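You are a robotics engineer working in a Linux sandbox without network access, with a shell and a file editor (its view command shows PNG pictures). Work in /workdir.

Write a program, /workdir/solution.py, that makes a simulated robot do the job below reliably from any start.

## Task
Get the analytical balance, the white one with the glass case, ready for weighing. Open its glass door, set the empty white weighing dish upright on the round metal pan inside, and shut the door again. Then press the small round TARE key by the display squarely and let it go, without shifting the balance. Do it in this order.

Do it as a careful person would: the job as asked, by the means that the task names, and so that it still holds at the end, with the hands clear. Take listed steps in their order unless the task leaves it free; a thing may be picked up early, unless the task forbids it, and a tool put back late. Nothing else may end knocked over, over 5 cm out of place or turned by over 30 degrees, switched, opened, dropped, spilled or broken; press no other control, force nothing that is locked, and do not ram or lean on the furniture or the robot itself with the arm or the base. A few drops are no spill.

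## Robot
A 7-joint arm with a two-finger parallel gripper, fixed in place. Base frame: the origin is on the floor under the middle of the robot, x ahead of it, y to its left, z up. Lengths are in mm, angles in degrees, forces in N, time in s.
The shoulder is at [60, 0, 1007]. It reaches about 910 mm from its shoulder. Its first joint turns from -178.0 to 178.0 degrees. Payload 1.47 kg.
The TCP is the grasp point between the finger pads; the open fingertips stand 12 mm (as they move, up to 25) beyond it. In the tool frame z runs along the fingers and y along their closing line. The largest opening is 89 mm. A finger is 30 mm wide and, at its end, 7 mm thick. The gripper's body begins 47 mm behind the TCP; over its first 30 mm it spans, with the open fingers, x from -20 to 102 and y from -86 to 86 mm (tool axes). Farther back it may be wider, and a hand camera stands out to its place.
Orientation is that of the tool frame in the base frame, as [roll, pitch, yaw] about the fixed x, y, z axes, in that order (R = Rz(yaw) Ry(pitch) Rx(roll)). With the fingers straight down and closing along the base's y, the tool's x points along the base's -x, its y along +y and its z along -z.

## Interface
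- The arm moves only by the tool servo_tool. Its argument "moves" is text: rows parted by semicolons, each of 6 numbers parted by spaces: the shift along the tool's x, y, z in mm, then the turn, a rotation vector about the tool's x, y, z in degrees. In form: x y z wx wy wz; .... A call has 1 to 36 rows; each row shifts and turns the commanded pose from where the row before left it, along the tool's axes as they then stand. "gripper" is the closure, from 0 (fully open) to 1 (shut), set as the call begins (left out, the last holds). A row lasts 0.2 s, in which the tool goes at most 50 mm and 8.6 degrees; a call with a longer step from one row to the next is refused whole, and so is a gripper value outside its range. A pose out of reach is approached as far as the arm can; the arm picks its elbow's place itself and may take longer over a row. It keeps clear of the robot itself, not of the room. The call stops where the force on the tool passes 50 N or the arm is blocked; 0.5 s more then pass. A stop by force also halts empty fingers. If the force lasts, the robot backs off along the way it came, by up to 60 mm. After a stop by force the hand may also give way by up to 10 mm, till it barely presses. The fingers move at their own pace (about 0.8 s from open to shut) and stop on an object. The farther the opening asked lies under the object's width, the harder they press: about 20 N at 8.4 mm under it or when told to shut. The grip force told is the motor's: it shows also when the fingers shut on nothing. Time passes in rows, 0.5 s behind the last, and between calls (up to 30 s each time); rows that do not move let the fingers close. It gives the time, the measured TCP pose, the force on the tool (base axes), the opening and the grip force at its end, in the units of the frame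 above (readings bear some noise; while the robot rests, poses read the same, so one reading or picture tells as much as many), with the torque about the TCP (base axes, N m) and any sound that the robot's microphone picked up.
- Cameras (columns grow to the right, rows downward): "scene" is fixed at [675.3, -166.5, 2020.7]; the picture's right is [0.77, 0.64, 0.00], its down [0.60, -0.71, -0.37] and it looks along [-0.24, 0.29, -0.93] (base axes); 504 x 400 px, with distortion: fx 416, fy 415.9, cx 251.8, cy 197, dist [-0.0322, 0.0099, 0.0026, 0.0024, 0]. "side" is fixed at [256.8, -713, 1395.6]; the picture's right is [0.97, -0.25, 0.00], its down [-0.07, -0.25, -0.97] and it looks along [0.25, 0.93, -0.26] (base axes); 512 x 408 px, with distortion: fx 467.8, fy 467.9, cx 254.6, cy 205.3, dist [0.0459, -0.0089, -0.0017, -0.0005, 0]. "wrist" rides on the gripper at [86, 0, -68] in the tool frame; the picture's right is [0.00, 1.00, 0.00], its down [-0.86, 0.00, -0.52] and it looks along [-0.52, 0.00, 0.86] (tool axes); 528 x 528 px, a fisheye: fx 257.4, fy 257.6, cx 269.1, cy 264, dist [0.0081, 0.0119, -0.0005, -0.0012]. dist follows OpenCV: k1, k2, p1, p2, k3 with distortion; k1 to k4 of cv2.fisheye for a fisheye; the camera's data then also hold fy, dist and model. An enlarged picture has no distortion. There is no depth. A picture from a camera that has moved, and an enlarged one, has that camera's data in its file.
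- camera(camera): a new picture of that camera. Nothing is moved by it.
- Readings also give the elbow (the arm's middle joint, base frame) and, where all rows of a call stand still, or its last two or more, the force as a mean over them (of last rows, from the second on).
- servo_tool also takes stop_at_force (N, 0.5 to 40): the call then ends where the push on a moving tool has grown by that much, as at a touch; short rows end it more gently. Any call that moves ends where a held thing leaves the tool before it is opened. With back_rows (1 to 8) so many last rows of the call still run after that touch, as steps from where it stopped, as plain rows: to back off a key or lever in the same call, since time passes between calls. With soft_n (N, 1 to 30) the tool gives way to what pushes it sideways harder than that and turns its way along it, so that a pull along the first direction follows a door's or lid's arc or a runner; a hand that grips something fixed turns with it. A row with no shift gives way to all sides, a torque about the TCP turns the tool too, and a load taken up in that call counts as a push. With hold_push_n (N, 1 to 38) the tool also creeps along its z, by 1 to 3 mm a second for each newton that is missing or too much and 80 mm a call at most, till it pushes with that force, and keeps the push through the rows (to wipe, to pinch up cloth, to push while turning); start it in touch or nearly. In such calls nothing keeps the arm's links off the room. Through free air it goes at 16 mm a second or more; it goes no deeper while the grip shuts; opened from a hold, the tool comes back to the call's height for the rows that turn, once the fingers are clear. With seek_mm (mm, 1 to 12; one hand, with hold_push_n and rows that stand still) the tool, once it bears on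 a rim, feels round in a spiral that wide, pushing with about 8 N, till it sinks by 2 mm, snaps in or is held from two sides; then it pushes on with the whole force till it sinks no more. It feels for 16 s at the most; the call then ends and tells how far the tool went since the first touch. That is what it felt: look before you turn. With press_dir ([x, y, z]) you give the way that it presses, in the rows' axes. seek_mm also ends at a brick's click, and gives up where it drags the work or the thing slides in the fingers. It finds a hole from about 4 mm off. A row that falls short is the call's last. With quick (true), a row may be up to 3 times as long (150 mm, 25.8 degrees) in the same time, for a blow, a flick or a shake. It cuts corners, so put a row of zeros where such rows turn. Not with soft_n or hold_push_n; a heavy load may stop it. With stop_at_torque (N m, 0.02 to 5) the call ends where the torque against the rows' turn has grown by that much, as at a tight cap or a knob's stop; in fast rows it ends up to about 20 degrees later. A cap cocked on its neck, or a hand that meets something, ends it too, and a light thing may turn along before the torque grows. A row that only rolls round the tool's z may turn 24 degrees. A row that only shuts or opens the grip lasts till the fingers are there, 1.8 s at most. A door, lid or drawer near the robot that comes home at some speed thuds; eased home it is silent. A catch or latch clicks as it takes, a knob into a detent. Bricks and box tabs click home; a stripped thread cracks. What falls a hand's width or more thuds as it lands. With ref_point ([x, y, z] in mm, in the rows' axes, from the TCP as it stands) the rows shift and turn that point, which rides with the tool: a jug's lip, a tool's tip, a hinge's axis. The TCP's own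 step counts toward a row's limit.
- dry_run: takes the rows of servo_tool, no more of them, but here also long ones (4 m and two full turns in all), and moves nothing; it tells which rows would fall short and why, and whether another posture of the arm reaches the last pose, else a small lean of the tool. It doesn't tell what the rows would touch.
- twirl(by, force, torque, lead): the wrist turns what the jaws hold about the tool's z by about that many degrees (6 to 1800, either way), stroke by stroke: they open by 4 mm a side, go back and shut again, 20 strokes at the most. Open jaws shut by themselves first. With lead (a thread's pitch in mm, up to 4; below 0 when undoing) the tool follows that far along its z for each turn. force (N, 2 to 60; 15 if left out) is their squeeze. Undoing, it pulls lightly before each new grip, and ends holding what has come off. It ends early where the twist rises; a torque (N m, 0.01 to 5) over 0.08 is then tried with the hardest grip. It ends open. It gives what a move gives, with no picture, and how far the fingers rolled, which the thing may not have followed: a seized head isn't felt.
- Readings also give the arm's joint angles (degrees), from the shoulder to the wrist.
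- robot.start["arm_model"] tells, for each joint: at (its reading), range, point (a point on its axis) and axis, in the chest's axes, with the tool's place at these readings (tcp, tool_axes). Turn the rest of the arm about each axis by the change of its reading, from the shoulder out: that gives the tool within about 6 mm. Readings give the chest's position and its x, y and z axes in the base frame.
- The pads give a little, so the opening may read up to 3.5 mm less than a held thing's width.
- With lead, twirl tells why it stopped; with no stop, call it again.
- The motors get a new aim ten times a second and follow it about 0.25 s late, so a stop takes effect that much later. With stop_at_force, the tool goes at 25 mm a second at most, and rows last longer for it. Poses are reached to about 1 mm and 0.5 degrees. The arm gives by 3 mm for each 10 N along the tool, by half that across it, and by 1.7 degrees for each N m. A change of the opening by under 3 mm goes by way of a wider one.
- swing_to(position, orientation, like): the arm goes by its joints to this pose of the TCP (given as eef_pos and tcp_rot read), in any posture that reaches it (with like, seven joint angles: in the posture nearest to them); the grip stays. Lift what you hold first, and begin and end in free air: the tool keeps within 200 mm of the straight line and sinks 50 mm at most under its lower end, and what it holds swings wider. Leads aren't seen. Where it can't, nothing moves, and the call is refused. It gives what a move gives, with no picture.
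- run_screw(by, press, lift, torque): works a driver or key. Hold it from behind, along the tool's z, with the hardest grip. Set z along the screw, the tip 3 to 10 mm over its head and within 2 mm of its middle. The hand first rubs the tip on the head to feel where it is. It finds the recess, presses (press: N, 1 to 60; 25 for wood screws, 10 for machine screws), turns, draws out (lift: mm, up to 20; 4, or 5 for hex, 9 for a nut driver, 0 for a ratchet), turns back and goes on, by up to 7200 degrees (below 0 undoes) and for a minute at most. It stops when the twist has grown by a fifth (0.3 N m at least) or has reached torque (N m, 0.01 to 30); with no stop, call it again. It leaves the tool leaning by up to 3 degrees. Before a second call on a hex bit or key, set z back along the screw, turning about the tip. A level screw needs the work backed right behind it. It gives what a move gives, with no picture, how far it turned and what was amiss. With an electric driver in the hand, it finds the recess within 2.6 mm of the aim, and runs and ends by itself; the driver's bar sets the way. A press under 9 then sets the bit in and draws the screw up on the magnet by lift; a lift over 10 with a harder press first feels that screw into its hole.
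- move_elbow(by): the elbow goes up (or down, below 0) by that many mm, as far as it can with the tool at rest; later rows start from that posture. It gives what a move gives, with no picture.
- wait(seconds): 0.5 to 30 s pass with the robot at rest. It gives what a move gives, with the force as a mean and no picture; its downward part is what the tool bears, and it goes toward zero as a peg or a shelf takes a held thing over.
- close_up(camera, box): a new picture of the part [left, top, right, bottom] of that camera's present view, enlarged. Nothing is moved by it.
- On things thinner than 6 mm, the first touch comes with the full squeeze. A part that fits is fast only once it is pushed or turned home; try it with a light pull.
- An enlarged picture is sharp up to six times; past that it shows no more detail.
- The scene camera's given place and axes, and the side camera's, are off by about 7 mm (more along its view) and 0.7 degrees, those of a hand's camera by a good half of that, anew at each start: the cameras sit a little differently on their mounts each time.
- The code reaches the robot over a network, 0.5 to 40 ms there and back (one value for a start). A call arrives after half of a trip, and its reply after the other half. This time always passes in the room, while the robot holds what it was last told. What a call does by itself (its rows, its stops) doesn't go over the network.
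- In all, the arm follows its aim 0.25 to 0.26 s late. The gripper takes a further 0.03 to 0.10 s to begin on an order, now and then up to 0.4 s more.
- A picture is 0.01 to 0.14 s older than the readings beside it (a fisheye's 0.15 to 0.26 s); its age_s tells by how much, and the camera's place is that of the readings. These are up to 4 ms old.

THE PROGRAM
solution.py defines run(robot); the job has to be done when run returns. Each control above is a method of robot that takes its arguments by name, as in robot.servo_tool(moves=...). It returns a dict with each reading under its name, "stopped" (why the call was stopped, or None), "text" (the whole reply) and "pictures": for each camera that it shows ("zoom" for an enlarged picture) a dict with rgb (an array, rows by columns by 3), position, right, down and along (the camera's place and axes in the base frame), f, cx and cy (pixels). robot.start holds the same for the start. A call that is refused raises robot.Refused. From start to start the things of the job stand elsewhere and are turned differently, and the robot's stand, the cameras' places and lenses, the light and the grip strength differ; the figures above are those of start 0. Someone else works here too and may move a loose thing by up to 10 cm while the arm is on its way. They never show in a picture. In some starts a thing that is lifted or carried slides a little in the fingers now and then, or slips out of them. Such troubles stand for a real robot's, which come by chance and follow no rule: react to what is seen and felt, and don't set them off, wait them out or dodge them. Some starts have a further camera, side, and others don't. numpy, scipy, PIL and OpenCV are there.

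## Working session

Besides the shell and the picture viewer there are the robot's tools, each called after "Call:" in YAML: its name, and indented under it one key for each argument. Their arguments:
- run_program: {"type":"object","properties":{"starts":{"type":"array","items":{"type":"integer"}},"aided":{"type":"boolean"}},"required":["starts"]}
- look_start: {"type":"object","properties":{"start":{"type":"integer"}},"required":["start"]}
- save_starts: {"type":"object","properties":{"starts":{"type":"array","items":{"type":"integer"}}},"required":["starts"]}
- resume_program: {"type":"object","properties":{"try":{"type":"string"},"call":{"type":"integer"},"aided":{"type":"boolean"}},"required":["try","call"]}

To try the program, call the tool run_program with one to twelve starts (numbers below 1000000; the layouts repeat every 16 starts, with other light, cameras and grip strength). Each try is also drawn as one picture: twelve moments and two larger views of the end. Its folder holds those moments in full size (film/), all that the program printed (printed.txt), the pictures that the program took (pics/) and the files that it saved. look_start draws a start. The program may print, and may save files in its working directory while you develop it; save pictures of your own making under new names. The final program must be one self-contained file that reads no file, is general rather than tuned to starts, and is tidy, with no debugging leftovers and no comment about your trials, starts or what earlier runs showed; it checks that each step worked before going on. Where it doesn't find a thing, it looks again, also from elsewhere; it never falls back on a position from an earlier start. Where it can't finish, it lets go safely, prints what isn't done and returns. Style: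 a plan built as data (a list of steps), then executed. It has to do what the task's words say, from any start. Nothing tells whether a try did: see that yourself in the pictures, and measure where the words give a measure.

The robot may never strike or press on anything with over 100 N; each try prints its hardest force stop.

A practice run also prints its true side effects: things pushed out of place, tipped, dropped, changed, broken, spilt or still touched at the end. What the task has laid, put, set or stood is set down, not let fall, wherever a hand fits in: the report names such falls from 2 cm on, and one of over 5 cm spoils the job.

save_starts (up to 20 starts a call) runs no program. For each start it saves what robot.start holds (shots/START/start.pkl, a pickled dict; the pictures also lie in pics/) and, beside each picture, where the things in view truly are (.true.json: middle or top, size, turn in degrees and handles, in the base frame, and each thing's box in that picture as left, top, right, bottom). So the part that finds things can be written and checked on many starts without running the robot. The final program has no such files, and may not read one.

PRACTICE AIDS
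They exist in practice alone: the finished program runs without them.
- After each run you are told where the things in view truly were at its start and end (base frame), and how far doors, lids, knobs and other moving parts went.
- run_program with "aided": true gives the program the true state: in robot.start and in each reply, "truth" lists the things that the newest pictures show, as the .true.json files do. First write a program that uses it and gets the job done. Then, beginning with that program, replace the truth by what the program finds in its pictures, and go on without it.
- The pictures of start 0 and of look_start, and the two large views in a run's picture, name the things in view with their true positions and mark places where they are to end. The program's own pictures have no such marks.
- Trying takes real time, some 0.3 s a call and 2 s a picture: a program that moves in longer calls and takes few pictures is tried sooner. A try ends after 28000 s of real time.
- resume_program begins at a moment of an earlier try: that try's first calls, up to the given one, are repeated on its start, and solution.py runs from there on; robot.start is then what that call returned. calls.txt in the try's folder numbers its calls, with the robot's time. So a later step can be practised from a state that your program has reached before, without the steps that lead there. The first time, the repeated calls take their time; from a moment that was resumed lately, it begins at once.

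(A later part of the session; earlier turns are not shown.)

```bash
cd /workdir; ls; cat build.sh; wc -l src/*; cat src/e_job.py
```

```text
armfit.py
build.sh
cache.py
core.py
dev_collect.py
dev_drop.py
dev_key.py
dev_log.py
dev_resume.py
dev_slip.py
devlib.py
drop.sh
ed.py
explore1.py
explore2.py
fake.py
geomfit.py
gf2.py
kin.py
last.sh
mkstate.py
mont.py
my
ov.py
pics
runs
shots
show_truth.py
slip.sh
solution.py
src
start0
study.py
study2.py
study3.py
study4.py
study5.py
t_beak.py
t_beak2.py
t_dish.py
t_dish5.py
t_expo.py
t_gain.py
t_h3.py
t_handle.py
t_handle2.py
t_handle4.py
t_onbal.py
t_pale.py
t_pale2.py
t_rec.py
t_rec2.py
t_spot.py
t_spot2.py
t_sup.py
topdown.py
vis.py
why.py
#!/bin/bash
# build.sh [dev tail]  -> solution.py ; core.py is always the plain program
cd /workdir
cat src/a_head.py src/b_arm.py src/c_sight.py src/d_move.py $(ls src/e_job.py 2>/dev/null) > core.py
if [ -n "$1" ]; then cat core.py $@ > solution.py; else cp core.py solution.py; fi
python3 -c "import ast;ast.parse(open('/workdir/solution.py').read())"
   99 src/a_head.py
  127 src/b_arm.py
  314 src/c_sight.py
  115 src/d_move.py
  583 src/e_job.py
 1238 total
# ---------------------------------------------------------------- the job's poses and state

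STANDBY = hand((-230, -60, 400), 0, 50)
HIGH_RIGHT, FROM_RIGHT = hand((-210, -190, 385), 15, 45), hand((-200, -160, 260), 35, 38)
HIGH_LEFT, TO_LEFT = hand((-250, 0, 400), 30, 50), hand((-270, -30, 300), 40, 35)
INSPECT = hand((-215, -30, 230), 0, 48)
SURVEY = (FROM_RIGHT, hand((-200, 50, 250), -35, 42), hand((-200, -40, 240), 0, 66), INSPECT)
HOVER = 145.0                                # a height that clears the dish and the beaker
LANES = (-152.0, -230.0)                     # along these the hand passes in front of the case


def backed(T, rise):
    """The pose drawn back along the fingers till it is this much higher."""
    return T @ pose(rise / T[2, 2] * Z)


def hovering(T):
    return backed(T, max(0.0, HOVER - T[2, 3]))


def in_lane(T, lane):
    return pose(min(0.0, lane - T[0, 3]) * X) @ T


def holds_dish(arm):
    return DISH_OPENING + 2 < arm.opening < 2 * DISH_RADIUS + 4


class Job:
    """What is known of the scene. Its moves take poses in the balance's frame."""

    def __init__(self, robot):
        self.robot, self.arm = robot, Arm(robot)
        self.mount = np.eye(4)               # the wrist camera's offset from its stated place
        self.balance = None                  # the balance's frame, in the base frame
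        self.door = 0.0                      # the door's opening angle
        self.beakers = []                    # frames of what may be a beaker, in the base frame
        self.held = None                     # the held dish's frame, in the tool's frame
        self.parking = None                  # the pose in which it was taken from the bench
        self.way_out = []                    # poses that lead the empty hand back to free air
        self.free_opening = WIDE             # the opening with which it goes that way
        self.empty_look = self.loaded_look = None       # the display, before and with the dish

    def look(self, camera="wrist"):
        self.arm.settle()
        picture = self.robot.camera(camera=camera)["pictures"][camera]
        return View(picture, self.mount if camera == "wrist" else np.eye(4))

    def look_from(self, T):
        self.travel(T)
        return self.look()

    def here(self):
        return inverse(self.balance) @ self.arm.aim

    def obstacles(self, door=None):
        leaf = self.balance @ door_turn(self.door if door is None else door)
        return ([Obstacle(self.balance, *box) for box in (BENCH_BOX, *BALANCE_BOXES)]
                + [Obstacle(self.balance @ PANEL, *PANEL_BOX)]
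                + [Obstacle(leaf, *box) for box in DOOR_BOXES]
                + [Obstacle(beaker @ pose(turn=angle * Z), *BEAKER_SLAB)
                   for beaker in self.beakers for angle in (0, 60, 120)])

    def route(self, poses, door=None):
        obstacles = self.obstacles(door)
        return [(self.balance @ T, obstacles) for T in poses]

    def room(self, poses, bench=True):
        """The least gap between the hand, with what it holds, and anything else along a way."""
        steps = [self.balance @ T for T in densify(poses, 10, 4)]
        obstacles = self.obstacles()[0 if bench else 1:]
        return hand_gap(steps, hand_spheres(self.arm.opening, self.held), obstacles)

    def way_to(self, goal):
        """The first clear way for the hand: straight, round the front of the case, or higher."""
        here, ways = self.here(), []
        for a, b in ((here, goal), (hovering(here), hovering(goal))):
            detours = [()]
            for lane in LANES:
                start, end = in_lane(a, lane), in_lane(b, lane)
                detours += [(end,), (start,), (start, end)]
            ways += [[a, *detour, b, goal] for detour in detours]
        rooms = np.minimum([self.room([here, *way]) for way in ways], 15)
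        if rooms.max() < min(0, self.room([here, here]) - 1):
            raise Trouble("there is no clear way for the hand")
        return ways[np.argmax(rooms > rooms.max() - 1)]

    def prepare(self, route, later=()):
        self.arm.make_room(self.obstacles(), route, later)

    def go(self, poses, pace=BRISK):
        for T in poses:
            if not np.allclose(self.here(), T, atol=0.01):
                self.arm.move([self.balance @ T], pace)

    def travel(self, goal, later=(), pace=BRISK):
        """Goes to the goal by a clear way, with the elbow set for it and for the later poses."""
        way = self.way_to(goal)
        self.prepare(self.route(way), self.route(later))
        self.go(way, pace)

    def withdraw(self):
        while self.way_out:
            self.go(self.way_out[:1], GENTLE)
            del self.way_out[0]

    def let_go(self):
        """Puts a held dish back on the bench, opens the hand and takes it out to free air."""
        arm = self.arm
        arm.settle()
        if self.held is not None:
            if holds_dish(arm):
                self.travel(raised(self.parking, LIFT), pace=GENTLE)
                arm.try_move([self.balance @ self.parking], WARY)
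            arm.grip(WIDE)
            self.held = None
            self.go([hovering(self.here())], GENTLE)
        arm.grip(self.free_opening)
        self.withdraw()
        if self.balance is not None:
            self.travel(STANDBY)

    def watch_balance(self, view):
        """Takes up the balance's new place, if the view clearly shows that it has been moved."""
        slack = 4
        balance, (support,) = fit_balance([view], self.balance, (5, 5, 0.3, 2), (5, 3, 2))
        if support < SURE:
            slack = 15
            balance, support = spot_balance(view, self.balance[2, 3])
        corners = [(-180, -100, 60), (-180, 100, 60), (0, 0, PAN_TOP)]
        shift = abs(apply(balance, corners) - apply(self.balance, corners)).max()
        if support >= SURE and shift > slack:
            self.balance = balance
            raise Trouble("the balance is no longer where it was")


# ---------------------------------------------------------------- finding the balance

def find_balance(job):
    """Looks through the cameras as they are and, till it is certain, with the arm turned aside."""
    arm, cameras, fits = job.arm, job.robot.start["pictures"], []
    arm.move([raised(arm.aim, max(0.0, BENCH_GUESS + 420 - arm.aim[2, 3]))], BRISK)
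    for heading in (None, -50, 0, 50):
        if heading is not None:
            arm.turn_base(heading)
        fits += [spot_balance(job.look(camera), BENCH_GUESS) for camera in cameras]
        balance, support = best_of(fits)
        if support >= CERTAIN:
            break
    if support < SURE:
        raise Trouble("no camera shows the balance's display")
    job.balance = balance


def survey_balance(job):
    """Views from several sides fix both the balance's frame and the wrist camera's mount."""
    job.arm.grip(WIDE)
    job.arm.roll_toward(job.balance @ STANDBY)
    views = [job.look_from(STANDBY)]
    near, (support,) = fit_balance(views, job.balance, (20, 20, 20, 10), (14, 9, 6, 4, 2))
    balance, support = best_of([(near, support), spot_balance(views[0], job.balance[2, 3])])
    if support < LIKELY:
        find_balance(job)
        raise Trouble("the balance is not where it was first seen")
    job.balance = balance
    job.prepare(job.route(SURVEY))
    for T in SURVEY:
        job.go([T])
        views.append(job.look())
    balance, support = fit_balance(views, balance, (10, 10, 10, 3), (14, 9, 5, 3, 2, 2),
                                   mount_spread=(5, 5, 7, 0.5, 0.5, 0.5))
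    if np.sort(support)[1] < LIKELY:
        raise Trouble("the views of the balance do not agree")
    job.balance, job.mount = balance, views[0].mount
    job.empty_look = display_look(views[-1], balance)


# ---------------------------------------------------------------- the door

DOOR_HOME, DOOR_AJAR, DOOR_WIDE = -1.5, 42.0, 98.0      # the handle serves between the first two
DOOR_LATCHED = 1.0                           # a door that is seen at a smaller angle is shut
GIVE = 0.15                                  # mm that the arm yields for each newton


def to_handle(angle):
    """Poses that lead from above to a grip on the handle, with the door at this angle."""
    way = (hand((-170, -75, 385), 0.8 * angle, 48), hand((-160, -75, 292), 0, 55),
           hand((-122, -75, 292), 0, 55))
    return [door_turn(angle) @ T for T in way]


def to_edge(angle):
    """Poses that bring the fingers down astride the door's top edge.

    The hand keeps its heading there, so the arm need not follow the door round toward its mast.
    """
    spot = pose(apply(door_turn(angle), DOOR_EDGE), 20 * Z)
    return [spot @ hand((-5.7, 0, height), 0, 45) for height in (46, 13)]


# A way to have the door: its poses, the opening on the way, the one while it is led, the range in
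# which the opening must then read, and the angle by which the door trails the hand.
Hold = namedtuple("Hold", "poses loose tight reads play")
HANDLE_HOLD = Hold(to_handle, 34, 0, (4, 14), 0.0)
EDGE_HOLD = Hold(to_edge, 50, 23, (19, 28), 1.2)


def lead_door(job, hold, goal):
    """Takes the door, leads it round its hinge to the goal angle and lets it go.

    Between stretches the hand gives way to what the hinge does not take. The last stretch is slow
    and ends at a touch; it is taken up once more if that comes early.
    """
    arm, angle, relief = job.arm, job.door, np.zeros(3)
    sense = np.sign(goal - angle)
    end = goal + sense * hold.play
    free = max(abs(end - angle) - 4.5, 0)
    stops = [*(angle + sense * np.linspace(0, free, int(np.ceil(free / 12)) + 1))[1:], end]

    def having(angle):
        return job.balance @ pose(door_turn(angle)[:3, :3] @ relief) @ hold.poses(angle)[-1]

    def way_out(angle):
        return hold.poses(angle)[-2::-1]

    *way_in, grasp = hold.poses(angle)
    job.travel(STANDBY)
    job.prepare(job.route(way_in)
                + [(having(stop), job.obstacles(stop)) for stop in (angle, *stops)]
                + job.route([*way_out(end), STANDBY], goal))
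    arm.grip(hold.loose)
    job.go(way_in)
    job.way_out, job.free_opening = way_out(angle), hold.loose
    arm.settle()
    job.go([grasp], WARY)
    arm.settle()
    unloaded = arm.force
    arm.grip(hold.tight)
    for stop in (*stops, end):
        if not hold.reads[0] < arm.opening < hold.reads[1]:
            raise Trouble(f"the fingers are {arm.opening:.0f} mm apart, so not on the door")
        load = (job.balance @ door_turn(angle))[:3, :3].T @ (arm.force - unloaded)
        if np.linalg.norm(load) > 15:
            raise Trouble(f"the door resists with {np.linalg.norm(load):.0f} N")
        relief += GIVE * load * (0, 1, 1) * (abs(load) > 2)
        angles = np.linspace(angle, stop, 28 if stop == end else 8)
        guard = {"stop_at_force": 3.5} if stop == end else {}
        why = arm.run_rows([having(step) for step in angles[1:]], **guard)
        angle = min(angles, key=lambda step: np.linalg.norm(having(step) - arm.aim))
        job.door, job.way_out = max(0.0, angle - sense * hold.play), way_out(angle)
        if why and not guard:
            raise Trouble(f"the door's swing was cut short: {why}")
        if guard and abs(end - angle) < 1.8:
            break
    arm.grip(hold.loose)
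    job.withdraw()
    job.go([STANDBY])


def open_door(job):
    if job.door < DOOR_AJAR - 5:
        lead_door(job, HANDLE_HOLD, DOOR_AJAR)
    lead_door(job, EDGE_HOLD, DOOR_WIDE)


def shut_door(job):
    if job.door > DOOR_AJAR + 5:
        lead_door(job, EDGE_HOLD, DOOR_AJAR)
    lead_door(job, HANDLE_HOLD, DOOR_HOME)


def see_door(job):
    """Looks for the handle where it should be, from ever more sides, and failing that anywhere."""
    views = [job.look_from(STANDBY)]
    job.watch_balance(views[0])
    lookouts = HIGH_RIGHT, FROM_RIGHT, TO_LEFT, HIGH_LEFT
    for T in lookouts if job.door < DOOR_AJAR else reversed(lookouts):
        views.append(job.look_from(T))
        angle, support = spot_door(views, job.balance, job.door - 3, job.door + 3)
        if support[-1] >= SURE:
            break
    else:
        angle, support = spot_door(views, job.balance)
        if np.sort(support)[-2] < LIKELY:
            raise Trouble("the door's handle is not seen")
    if angle < DOOR_LATCHED:
        job.door = 0.0
    elif job.door < DOOR_LATCHED or abs(angle - job.door) > 1:
        job.door = angle


def check_open(job):
    see_door(job)
    if job.door < DOOR_WIDE - 4:
        raise Trouble(f"the door is open by only {job.door:.0f} degrees")


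def check_shut(job):
    see_door(job)
    if job.door > 0:
        raise Trouble(f"the door is still open by {job.door:.0f} degrees")


# ---------------------------------------------------------------- the dish

DISH_OPENING, GRIP_HEIGHT = 70.0, 26.0       # the opening asked; the TCP over the dish's foot
BEST_DIP, LEAST_DIP = 50.0, 40.0             # of the fingers, as they carry it into the case
LIFT = 34.0                                  # takes the fingertips clear of the rim

# The way of the dish's foot, low over what lies under it: from beside the panel, across that and
# the sill, to over the pan.
CARRY = ((-142, -175, 90), (-142, -45, 90), (-109, -5, 100), (-60, 0, 100), (0, 0, 98))

# Where the dish is sought: the hand's poses for looking, the heights and the limits in x and y of
# the place, and how it may lie there.
Search = namedtuple("Search", "lookouts heights xs ys spread")
ON_BENCH = (0,), (-250, 300), (-800, 800), STANDING
ON_BALANCE = range(52, 90, 6), (-190, 60), (-90, 90), ASKEW
SEARCHES = (Search((HIGH_RIGHT, hand((-230, -160, 300), -25, 50)), *ON_BENCH),
            Search((FROM_RIGHT, INSPECT, STANDBY), *ON_BALANCE),
            Search((hand((-200, -330, 260), -20, 50), hand((-120, -300, 260), 10, 35)), *ON_BENCH),
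            Search((HIGH_LEFT, STANDBY), *ON_BENCH))


def seek_dish(job):
    """Finds the dish's frame, and any beaker, looking from more places till it is certain."""
    dish, support = None, 0.0
    for search in SEARCHES:
        views = [job.look_from(T) for T in search.lookouts]
        if not job.beakers or search is SEARCHES[0]:
            beakers = spot_round(views, BEAKER_RINGS, job.balance, *ON_BENCH[1:], count=5)
            job.beakers = [beaker for beaker, borne in beakers if borne >= 0.6]
        fits = [fit for height in search.heights for fit in spot_round(
            views, DISH_RINGS, raised(job.balance, height), search.xs, search.ys, search.spread)]
        dish, support = best_of([(dish, support), *(fit for fit in fits if is_pale(views, fit[0]))])
        if support >= CERTAIN:
            break
    if support < SURE:
        raise Trouble("the dish is not seen")
    job.beakers = [beaker for beaker in job.beakers
                   if np.linalg.norm(beaker[:2, 3] - dish[:2, 3]) > 1.5 * DISH_RADIUS]
    return dish


def see_dish_near(job, dish):
    """Looks at the dish anew from where the hand is; it may have been moved."""
    view = job.look()
    stayed, support = fit_round([view], DISH_RINGS, dish)
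    if support >= SURE:
        return stayed
    moved, rival = best_of(spot_round([view], DISH_RINGS, dish, (-130, 130), (-130, 130)))
    if rival >= SURE:
        return moved
    if support < LIKELY:
        raise Trouble("the dish is no longer where it was")
    return stayed


def stands_on_pan(job, dish):
    local = inverse(job.balance) @ dish
    return (np.linalg.norm(local[:2, 3]) < PAN_RADIUS - DISH_FOOT - 7
            and abs(local[2, 3] - PAN_TOP) < 4 and local[2, 2] > np.cos(np.radians(8)))


def carrying(held, foot):
    """The hand's pose, heading into the case, that has the held dish's foot just on this place."""
    dip = np.degrees(np.arcsin(-held[2, 2]))
    T = hand((0, 0, 0), 0, np.clip(dip, LEAST_DIP, BEST_DIP))
    dish = T @ held
    return pose(foot - dish[:3, 3] + DISH_FOOT * np.linalg.norm(dish[:2, 2]) * Z) @ T


def best_grip(job, dish):
    """The hand's pose in the dish's frame that leaves most room to the hand and the arm."""
    options = []
    for yaw, dip in product(range(-70, 91, 5), range(0, 71, 10)):
        grip = hand(GRIP_HEIGHT * Z, yaw, dip)
        grasp = inverse(job.balance) @ dish @ grip
        if not 28 < np.degrees(np.arcsin(-grasp[2, 2])) < 62:
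            continue
        room = job.room([hovering(grasp), grasp], bench=False)
        if room > 0:
            merit = min(room, 30) - 0.1 * abs(yaw + 10) - abs(dip - BEST_DIP) * min(room, 20) / 10
            options.append((merit, grip, grasp))
    for _, grip, grasp in sorted(options, key=lambda option: -option[0]):
        with suppress(Trouble):
            route = job.route([*job.way_to(hovering(grasp)), grasp])
            if job.arm.best_swivel(job.obstacles(), route)[0] > 10:
                return grip
    raise Trouble("there is no room for the hand at the dish")


def reach_for_dish(job, dish):
    """Brings the open fingers down on either side of the rim, looking at it on the way.

    Gives where the dish was last seen, and whether the fingers are now at it.
    """
    grip = best_grip(job, dish)

    def grasp():
        return inverse(job.balance) @ dish @ grip

    way = job.way_to(hovering(grasp()))
    job.prepare(job.route([*way, grasp()]),
                job.route([carrying(inverse(grip), foot) for foot in rest_of_carry(grasp())]))
    job.go(way[:-2])
    job.go(way[-2:], GENTLE)
    job.way_out = [hovering(grasp())]
    for slack, lift, pace in ((10, LIFT, GENTLE), (4, 0, WARY), (4, None, None)):
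        aimed, dish = dish, see_dish_near(job, dish)
        if np.linalg.norm(dish[:3, 3] - aimed[:3, 3]) > slack:
            job.withdraw()
            return dish, False
        if pace:
            job.go([backed(grasp(), lift)], pace)
    return dish, True


def pick_dish(job, dish):
    arm = job.arm
    for _ in range(4):
        dish, at_it = reach_for_dish(job, dish)
        if at_it:
            break
    else:
        raise Trouble("the dish does not stay where it is seen")
    arm.grip(DISH_OPENING)
    if not holds_dish(arm):
        raise Trouble(f"the fingers are {arm.opening:.0f} mm apart, so not on the dish")
    job.held, job.way_out = inverse(arm.pose) @ dish, []
    on_bench = job.here()[2, 3] < 2 * GRIP_HEIGHT
    if on_bench or job.parking is None:
        job.parking = job.here()
    job.go([raised(job.here(), LIFT if on_bench else LIFT / 2)], GENTLE)


def see_dish_in_hand(job):
    """Looks at how the dish sits between the fingers; it may have slid."""
    view, fits = job.look(), []
    if not holds_dish(job.arm):
        raise Trouble("the dish has left the fingers")
    for ahead, up in product((0, 10, -10), (0, -8, 8)):
        guess = raised(job.arm.pose @ pose(ahead * Z) @ job.held, up)
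        fits.append(fit_round([view], DISH_RINGS, guess, (5, 5, 5, 5, 5), (20, 10, 5, 2)))
        if fits[-1][1] >= SURE:
            break
    dish, support = best_of(fits)
    if support < 0.4:
        raise Trouble("the dish does not show between the fingers")
    job.held = inverse(job.arm.pose) @ dish


def rest_of_carry(T):
    """The part of the dish's way that lies ahead of a hand at this pose."""
    x, y, _ = T[:3, 3]
    return CARRY if abs(y) > 102 else CARRY[2:] if x < HINGE[0] else CARRY[-1:]


def place_dish(job):
    arm, feet = job.arm, rest_of_carry(job.here())

    def way():
        return [carrying(job.held, foot) for foot in feet]

    job.travel(way()[0], way()[1:], GENTLE)
    if len(feet) > 1:
        see_dish_in_hand(job)
        job.prepare(job.route(way()))
        if job.room(way()) < 0:
            raise Trouble("the dish sits too far askew in the fingers to enter the case")
        arm.move([job.balance @ T for T in way()[:-1]], SMOOTH)
        job.go(way()[-1:], WARY)
    see_dish_in_hand(job)
    down = carrying(job.held, PAN_TOP * Z)
    job.go([raised(down, 10)], WARY)
    arm.settle()
    arm.try_move([job.balance @ raised(down, -1)], FEELING)
    if not holds_dish(arm):
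        raise Trouble("the dish has left the fingers")
    job.held = None
    job.way_out = [backed(job.here(), LIFT), in_lane(raised(job.here(), LIFT), LANES[0])]
    arm.grip(WIDE)
    job.withdraw()


def load_dish(job):
    job.free_opening = WIDE
    job.arm.grip(WIDE)
    dish = seek_dish(job)
    if not stands_on_pan(job, dish):
        pick_dish(job, dish)
        place_dish(job)


def check_loaded(job):
    view = job.look_from(INSPECT)
    pan = raised(job.balance, PAN_TOP)
    dish, support = best_of(spot_round([view], DISH_RINGS, pan, (-50, 50), (-50, 50)))
    if support < SURE or not stands_on_pan(job, dish):
        raise Trouble("the dish is not seen standing in the middle of the pan")
    job.loaded_look = display_look(view, job.balance)


# ---------------------------------------------------------------- the TARE key

FINGERTIP = 25.0                             # beyond the TCP, with the fingers shut


def over_key(gap):
    """The pose with the shut fingers square to the key, their tips this far from it."""
    return hand(apply(PANEL, KEY + (FINGERTIP + gap) * Z), 0, 90 + turn_of(PANEL)[1])


def press_tare(job):
    arm = job.arm
    job.watch_balance(job.look_from(INSPECT))
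    job.prepare(job.route([over_key(45), over_key(0), over_key(45), INSPECT]))
    arm.grip(0)
    job.go([over_key(45)])
    job.way_out, job.free_opening = [over_key(45)], 0.0
    arm.settle()
    job.go([over_key(5)], WARY)
    arm.settle()
    press, back = np.linspace(4, -8, 10), (0, 8)
    arm.run_rows([job.balance @ over_key(gap) for gap in (*press, *back)],
                 stop_at_force=4.0, back_rows=len(back))
    job.withdraw()
    job.go([INSPECT])
    arm.grip(WIDE)


def check_tared(job):
    look = display_look(job.look(), job.balance)
    if not np.nanmean((look - job.empty_look) ** 2) < np.nanmean((look - job.loaded_look) ** 2):
        raise Trouble("the display has not gone back to zero")


def stand_back(job):
    job.travel(STANDBY)


# ---------------------------------------------------------------- the plan

Step = namedtuple("Step", "name actions tries")

PLAN = [
    Step("find the balance", (find_balance,), 2),
    Step("measure where the balance stands", (survey_balance,), 3),
    Step("open the glass door", (see_door, open_door, check_open), 4),
    Step("set the dish on the pan", (load_dish, check_loaded), 6),
    Step("shut the glass door", (see_door, shut_door, check_shut), 4),
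    Step("press TARE", (press_tare, check_tared), 3),
    Step("take the hand clear", (stand_back,), 2),
]


def attempt(job, name, actions):
    """Runs the actions and tells whether they all worked out; prints why if they did not."""
    try:
        for action in actions:
            action(job)
    except (Trouble, job.robot.Refused) as trouble:
        print(f"Could not {name}: {trouble}.")
        return False
    return True


def carry_out(job, step):
    for _ in range(step.tries):
        if attempt(job, step.name, step.actions):
            return True
        if not any(attempt(job, "back away", [Job.let_go]) for _ in range(3)):
            break
    return False


def run(robot):
    job = Job(robot)
    for number, step in enumerate(PLAN):
        if not carry_out(job, step):
            print("Not done:", "; ".join(left.name for left in PLAN[number:]) + ".")
            return
        print(f"Done: {step.name}.")
```

```bash
cd /workdir; cat src/a_head.py src/b_arm.py
```

```text
"""Get the analytical balance ready: open it, put the dish on the pan, shut it, press TARE.

Poses are 4x4 matrices, in mm and degrees. Work is laid out in the balance's frame: its origin
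is on the bench under the middle of the pan, x points from the door into the case, z up.
"""
from collections import namedtuple
from contextlib import suppress
from itertools import product

import cv2
import numpy as np
from scipy.ndimage import gaussian_filter1d
from scipy.optimize import least_squares
from scipy.spatial.transform import Rotation

X, Y, Z = np.eye(3)


class Trouble(Exception):
    """A step did not work out; the text says what was seen or felt."""


# ---------------------------------------------------------------- poses

def pose(position=(0, 0, 0), turn=(0, 0, 0)):
    """A pose from a position and a rotation vector."""
    T = np.eye(4)
    T[:3, :3] = Rotation.from_rotvec(turn, degrees=True).as_matrix()
    T[:3, 3] = position
    return T


def inverse(T):
    return np.linalg.inv(T)


def apply(T, points):
    return np.asarray(points, float) @ T[:3, :3].T + T[:3, 3]


def turn_of(T):
    return Rotation.from_matrix(T[:3, :3]).as_rotvec(degrees=True)


def hand(position, yaw, pitch):
    """Tool pose: fingers heading along yaw, dipped by pitch, closing level, camera on top."""
    level = np.eye(4)
    level[:3, :3] = np.c_[Z, -Y, X]
    return pose(position, yaw * Z) @ pose(turn=pitch * Y) @ level


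def raised(T, height):
    return pose(height * Z) @ T


def densify(poses, mm, degrees):
    """Straight moves from the first pose through the others, cut into small steps."""
    steps = []
    for A, B in zip(poses, poses[1:]):
        D = inverse(A) @ B
        shift, turn = D[:3, 3], turn_of(D)
        n = int(np.ceil(max(np.linalg.norm(shift) / mm, np.linalg.norm(turn) / degrees, 1)))
        steps += [A @ pose(shift * k / n, turn * k / n) for k in range(1, n + 1)]
    return steps


# ---------------------------------------------------------------- shapes of the things

BENCH_GUESS = 900.0                          # usual bench height; the survey measures it
PAN_TOP, PAN_RADIUS = 74.0, 45.0
PANEL = pose((-180, 0, 55.9), -18 * Y)       # x up the sloping panel, z out of it
PANEL_SPAN = (-22.1, 98.9, 102.0)            # lower edge, upper edge, half width
DISPLAY_SPAN = (32.2, 72.2, 55.0)
KEY, KEY_RADIUS = np.array([0, -50, 2.0]), 11.0
HINGE = np.array([-89.0, 96.0, 0.0])
HANDLE, HANDLE_RADIUS = np.array([-109.0, -75.0, 285.0]), 4.0
DOOR_EDGE = np.array([-88.0, -34.0, 346.0])  # a point on the shut door's top edge
DISH_RADIUS, DISH_FOOT, DISH_HEIGHT = 39.7, 23.0, 24.0
DISH_RINGS = ((DISH_HEIGHT, DISH_RADIUS),)   # the height and radius of each circle that shows
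BEAKER_RINGS = ((111.0, 39.5), (2.0, 27.0))
BEAKER_SLAB = ((-40, -23, 0), (40, 23, 111))  # three of them, turned, cover the beaker

BENCH_BOX = ((-265, -3000, -900), (600, 3000, 0))
PANEL_BOX = ((-22, -102, -30), (99, 102, 0))                                  # in its own frame
BALANCE_BOXES = (
    ((-215, -102, 0), (150, 102, 49)), ((-38, -38, 0), (38, 38, PAN_TOP)),    # base, pan
    ((-160, -102, 0), (150, 102, 59)), ((85, -102, 0), (150, 102, 370)),      # floor, back
    ((-85, 93, 0), (85, 98, 350)), ((-85, -98, 0), (85, -93, 350)),           # side panes
    ((-88, -102, 346), (150, 102, 371)), ((-70, -80, 346), (-35, -45, 386)))  # roof, knob
DOOR_BOXES = (((-91, -100, 88), (-86, 97, 346)), ((-114, -80, 245), (-90, -70, 326)))
ROBOT_BOXES = (((5, -55, 700), (115, 55, 1010)),                              # base frame
               ((-110, 145, 700), (-50, 205, 1500)), ((-150, 100, 1490), (10, 270, 1600)))


def door_turn(angle):
    """Carries what is fixed to the shut door to where it is at this opening angle."""
    return pose(HINGE, -angle * Z) @ pose(-HINGE)


# ---------------------------------------------------------------- the arm's model

Obstacle = namedtuple("Obstacle", "frame low high")


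def gaps(centres, radii, obstacles):
    """The least distance from each set of spheres to any of the boxes."""
    least = np.full(centres.shape[:-2], np.inf)
    for frame, low, high in obstacles:
        local = (centres - frame[:3, 3]) @ frame[:3, :3]
        out = np.maximum(np.subtract(low, local), local - np.array(high))
        distance = np.linalg.norm(np.maximum(out, 0), axis=-1) + np.minimum(out.max(-1), 0)
        least = np.minimum(least, (distance - radii).min(-1))
    return least


def hand_spheres(opening, held=None):
    """Spheres (x, y, z, radius in the tool frame) over the gripper, its camera and a held dish."""
    half = opening / 2
    spheres = [(92, 0, -80, 22), (58, 0, -108, 14), (0, 0, -145, 44)]
    for s in (-1, 1):
        spheres += [(x, s * (half + 4), 10, 5) for x in (-11, 11)]
        spheres += [(0, s * (half + 4), -12, 14), (0, s * (half + 14), -35, 15),
                    (0, s * max(half + 30, 45), -55, 12), (0, s * max(half + 15, 45), -80, 12),
                    (0, s * 25, -72, 28), (0, s * 18, -110, 36),
                    (-42, s * 8, -88, 18), (-42, s * 8, -107, 18)]
    if held is not None:
        spheres += [(*apply(held @ pose(turn=angle * Z), (28, 0, 12)), 12)
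                    for angle in range(0, 360, 30)]
    return np.array(spheres, float)


def hand_gap(poses, spheres, obstacles):
    centres = np.array([apply(T, spheres[:, :3]) for T in poses])
    return gaps(centres, spheres[:, 3], obstacles).min()


class Chain:
    """Kinematics of the arm, for many postures (rows of joint angles) at once."""

    # Spheres about the wrist: along the forearm, along the wrist's axis, radius.
    FOREARM = np.array([(0, 20, 46), (0, -20, 45), (0, -52, 45), (-55, -50, 44), (-105, -35, 46),
                        (-165, 0, 50), (-215, 0, 48), (-270, -10, 54)], float)

    def __init__(self, start):
        model = start["arm_model"]
        chest = np.array(start["chest position"], float)
        self.zero = np.array(model["at"], float)
        self.limits = np.array(model["range"], float)
        self.points = np.array(model["point"]) + chest
        self.axes = np.array(model["axis"]) / np.linalg.norm(model["axis"], axis=1)[:, None]
        self.tool = pose(np.array(model["tcp"]) + chest)
        self.tool[:3, :3] = Rotation.from_matrix(np.array(model["tool_axes"]).T).as_matrix()

    def forward(self, Q):
        """Tool poses, and a point and the axis of each joint."""
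        T = np.tile(np.eye(4), (len(Q), 1, 1))
        points, axes = [], []
        for point, axis, angle in zip(self.points, self.axes, np.radians(Q - self.zero).T):
            points.append(T[:, :3, :3] @ point + T[:, :3, 3])
            axes.append(T[:, :3, :3] @ axis)
            joint = np.tile(np.eye(4), (len(Q), 1, 1))
            joint[:, :3, :3] = Rotation.from_rotvec(angle[:, None] * axis).as_matrix()
            joint[:, :3, 3] = point - joint[:, :3, :3] @ point
            T = T @ joint
        return T @ self.tool, np.stack(points, 1), np.stack(axes, 1)

    def jacobian(self, Q):
        """Tool poses and Jacobians, with lengths in units of 300 mm."""
        T, points, axes = self.forward(Q)
        linear = np.cross(axes, T[:, None, :3, 3] - points) / 300
        return T, np.concatenate([linear, axes], 2).transpose(0, 2, 1)

    def reach(self, Q, goal, rounds=2):
        """The least joint motion toward the goal, which is how the arm follows rows."""
        for _ in range(rounds):
            T, J = self.jacobian(Q)
            turn = Rotation.from_matrix(goal[:3, :3] @ T[:, :3, :3].transpose(0, 2, 1))
            error = np.c_[(goal[:3, 3] - T[:, :3, 3]) / 300, turn.as_rotvec()]
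            Jt = J.transpose(0, 2, 1)
            step = (Jt @ np.linalg.solve(J @ Jt + 1e-4 * np.eye(6), error[..., None]))[..., 0]
            Q = Q + np.degrees(step * np.minimum(1, 0.4 / (abs(step).max(1)[:, None] + 1e-9)))
        return Q

    def swivel(self, q, sense, count, step=15.0):
        """Postures that leave the tool where it is, as the elbow swings one way from q."""
        goal = self.forward(q[None])[0][0]
        postures, heading = [], None
        for _ in range(count):
            free = np.linalg.svd(self.jacobian(q[None])[1][0])[2][-1]
            heading = free * np.sign(sense * free[2] if heading is None else free @ heading)
            q = self.reach((q + step * heading)[None], goal, 3)[0]
            postures.append(q)
        return np.array(postures)

    def ease(self, Q, goal, obstacles):
        """Room to spare, in mm: from obstacles, the robot itself, joint limits and full stretch."""
        T, points, axes = self.forward(Q)
        short = np.linalg.norm(T[:, :3, 3] - goal[:3, 3], axis=1)
        elbow, wrist, flange = points[:, 3], points[:, 5], points[:, 6]
        along, across, ahead = axes[:, 4], axes[:, 5], T[:, :3, 2]
        links = [(wrist + a * along + b * across, r) for a, b, r in self.FOREARM]
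        links += [(flange - back * ahead, 44) for back in (0, 50, 97)]
        links += [((wrist + flange - 97 * ahead) / 2, 45)]
        outer = len(links)
        links += [(elbow + side * axes[:, 3], 55) for side in (-55, 0, 35)]
        links += [(elbow - 60 * axes[:, 3] + 80 * along, 50), ((points[:, 1] + elbow) / 2, 70)]
        centres, radii = np.stack([c for c, _ in links], 1), np.array([r for _, r in links])
        own = [Obstacle(np.eye(4), *box) for box in ROBOT_BOXES]
        limit = np.minimum(Q - self.limits[:, 0], self.limits[:, 1] - Q).min(1)
        agility = np.linalg.svd(self.jacobian(Q)[1], compute_uv=False)[:, -1]
        clearances = [gaps(centres, radii, obstacles), gaps(centres, radii, own[1:]),
                      gaps(centres[:, :outer], radii[:outer], own[:1])]
        reserves = [3 * limit - 10, 3 * (166 - Q[:, 3]), 500 * agility - 20, 200 - 25 * short]
        return np.min(clearances + reserves, 0)

    def ease_along(self, Q, start, route):
        """The least ease along a route of (pose, obstacles), and the postures at its end."""
        least = np.full(len(Q), np.inf)
        for goal, obstacles in route:
            for T in densify([start, goal], 25, 7):
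                Q = self.reach(Q, T)
                least = np.minimum(least, self.ease(Q, T, obstacles))
            start = goal
        return least, Q
```

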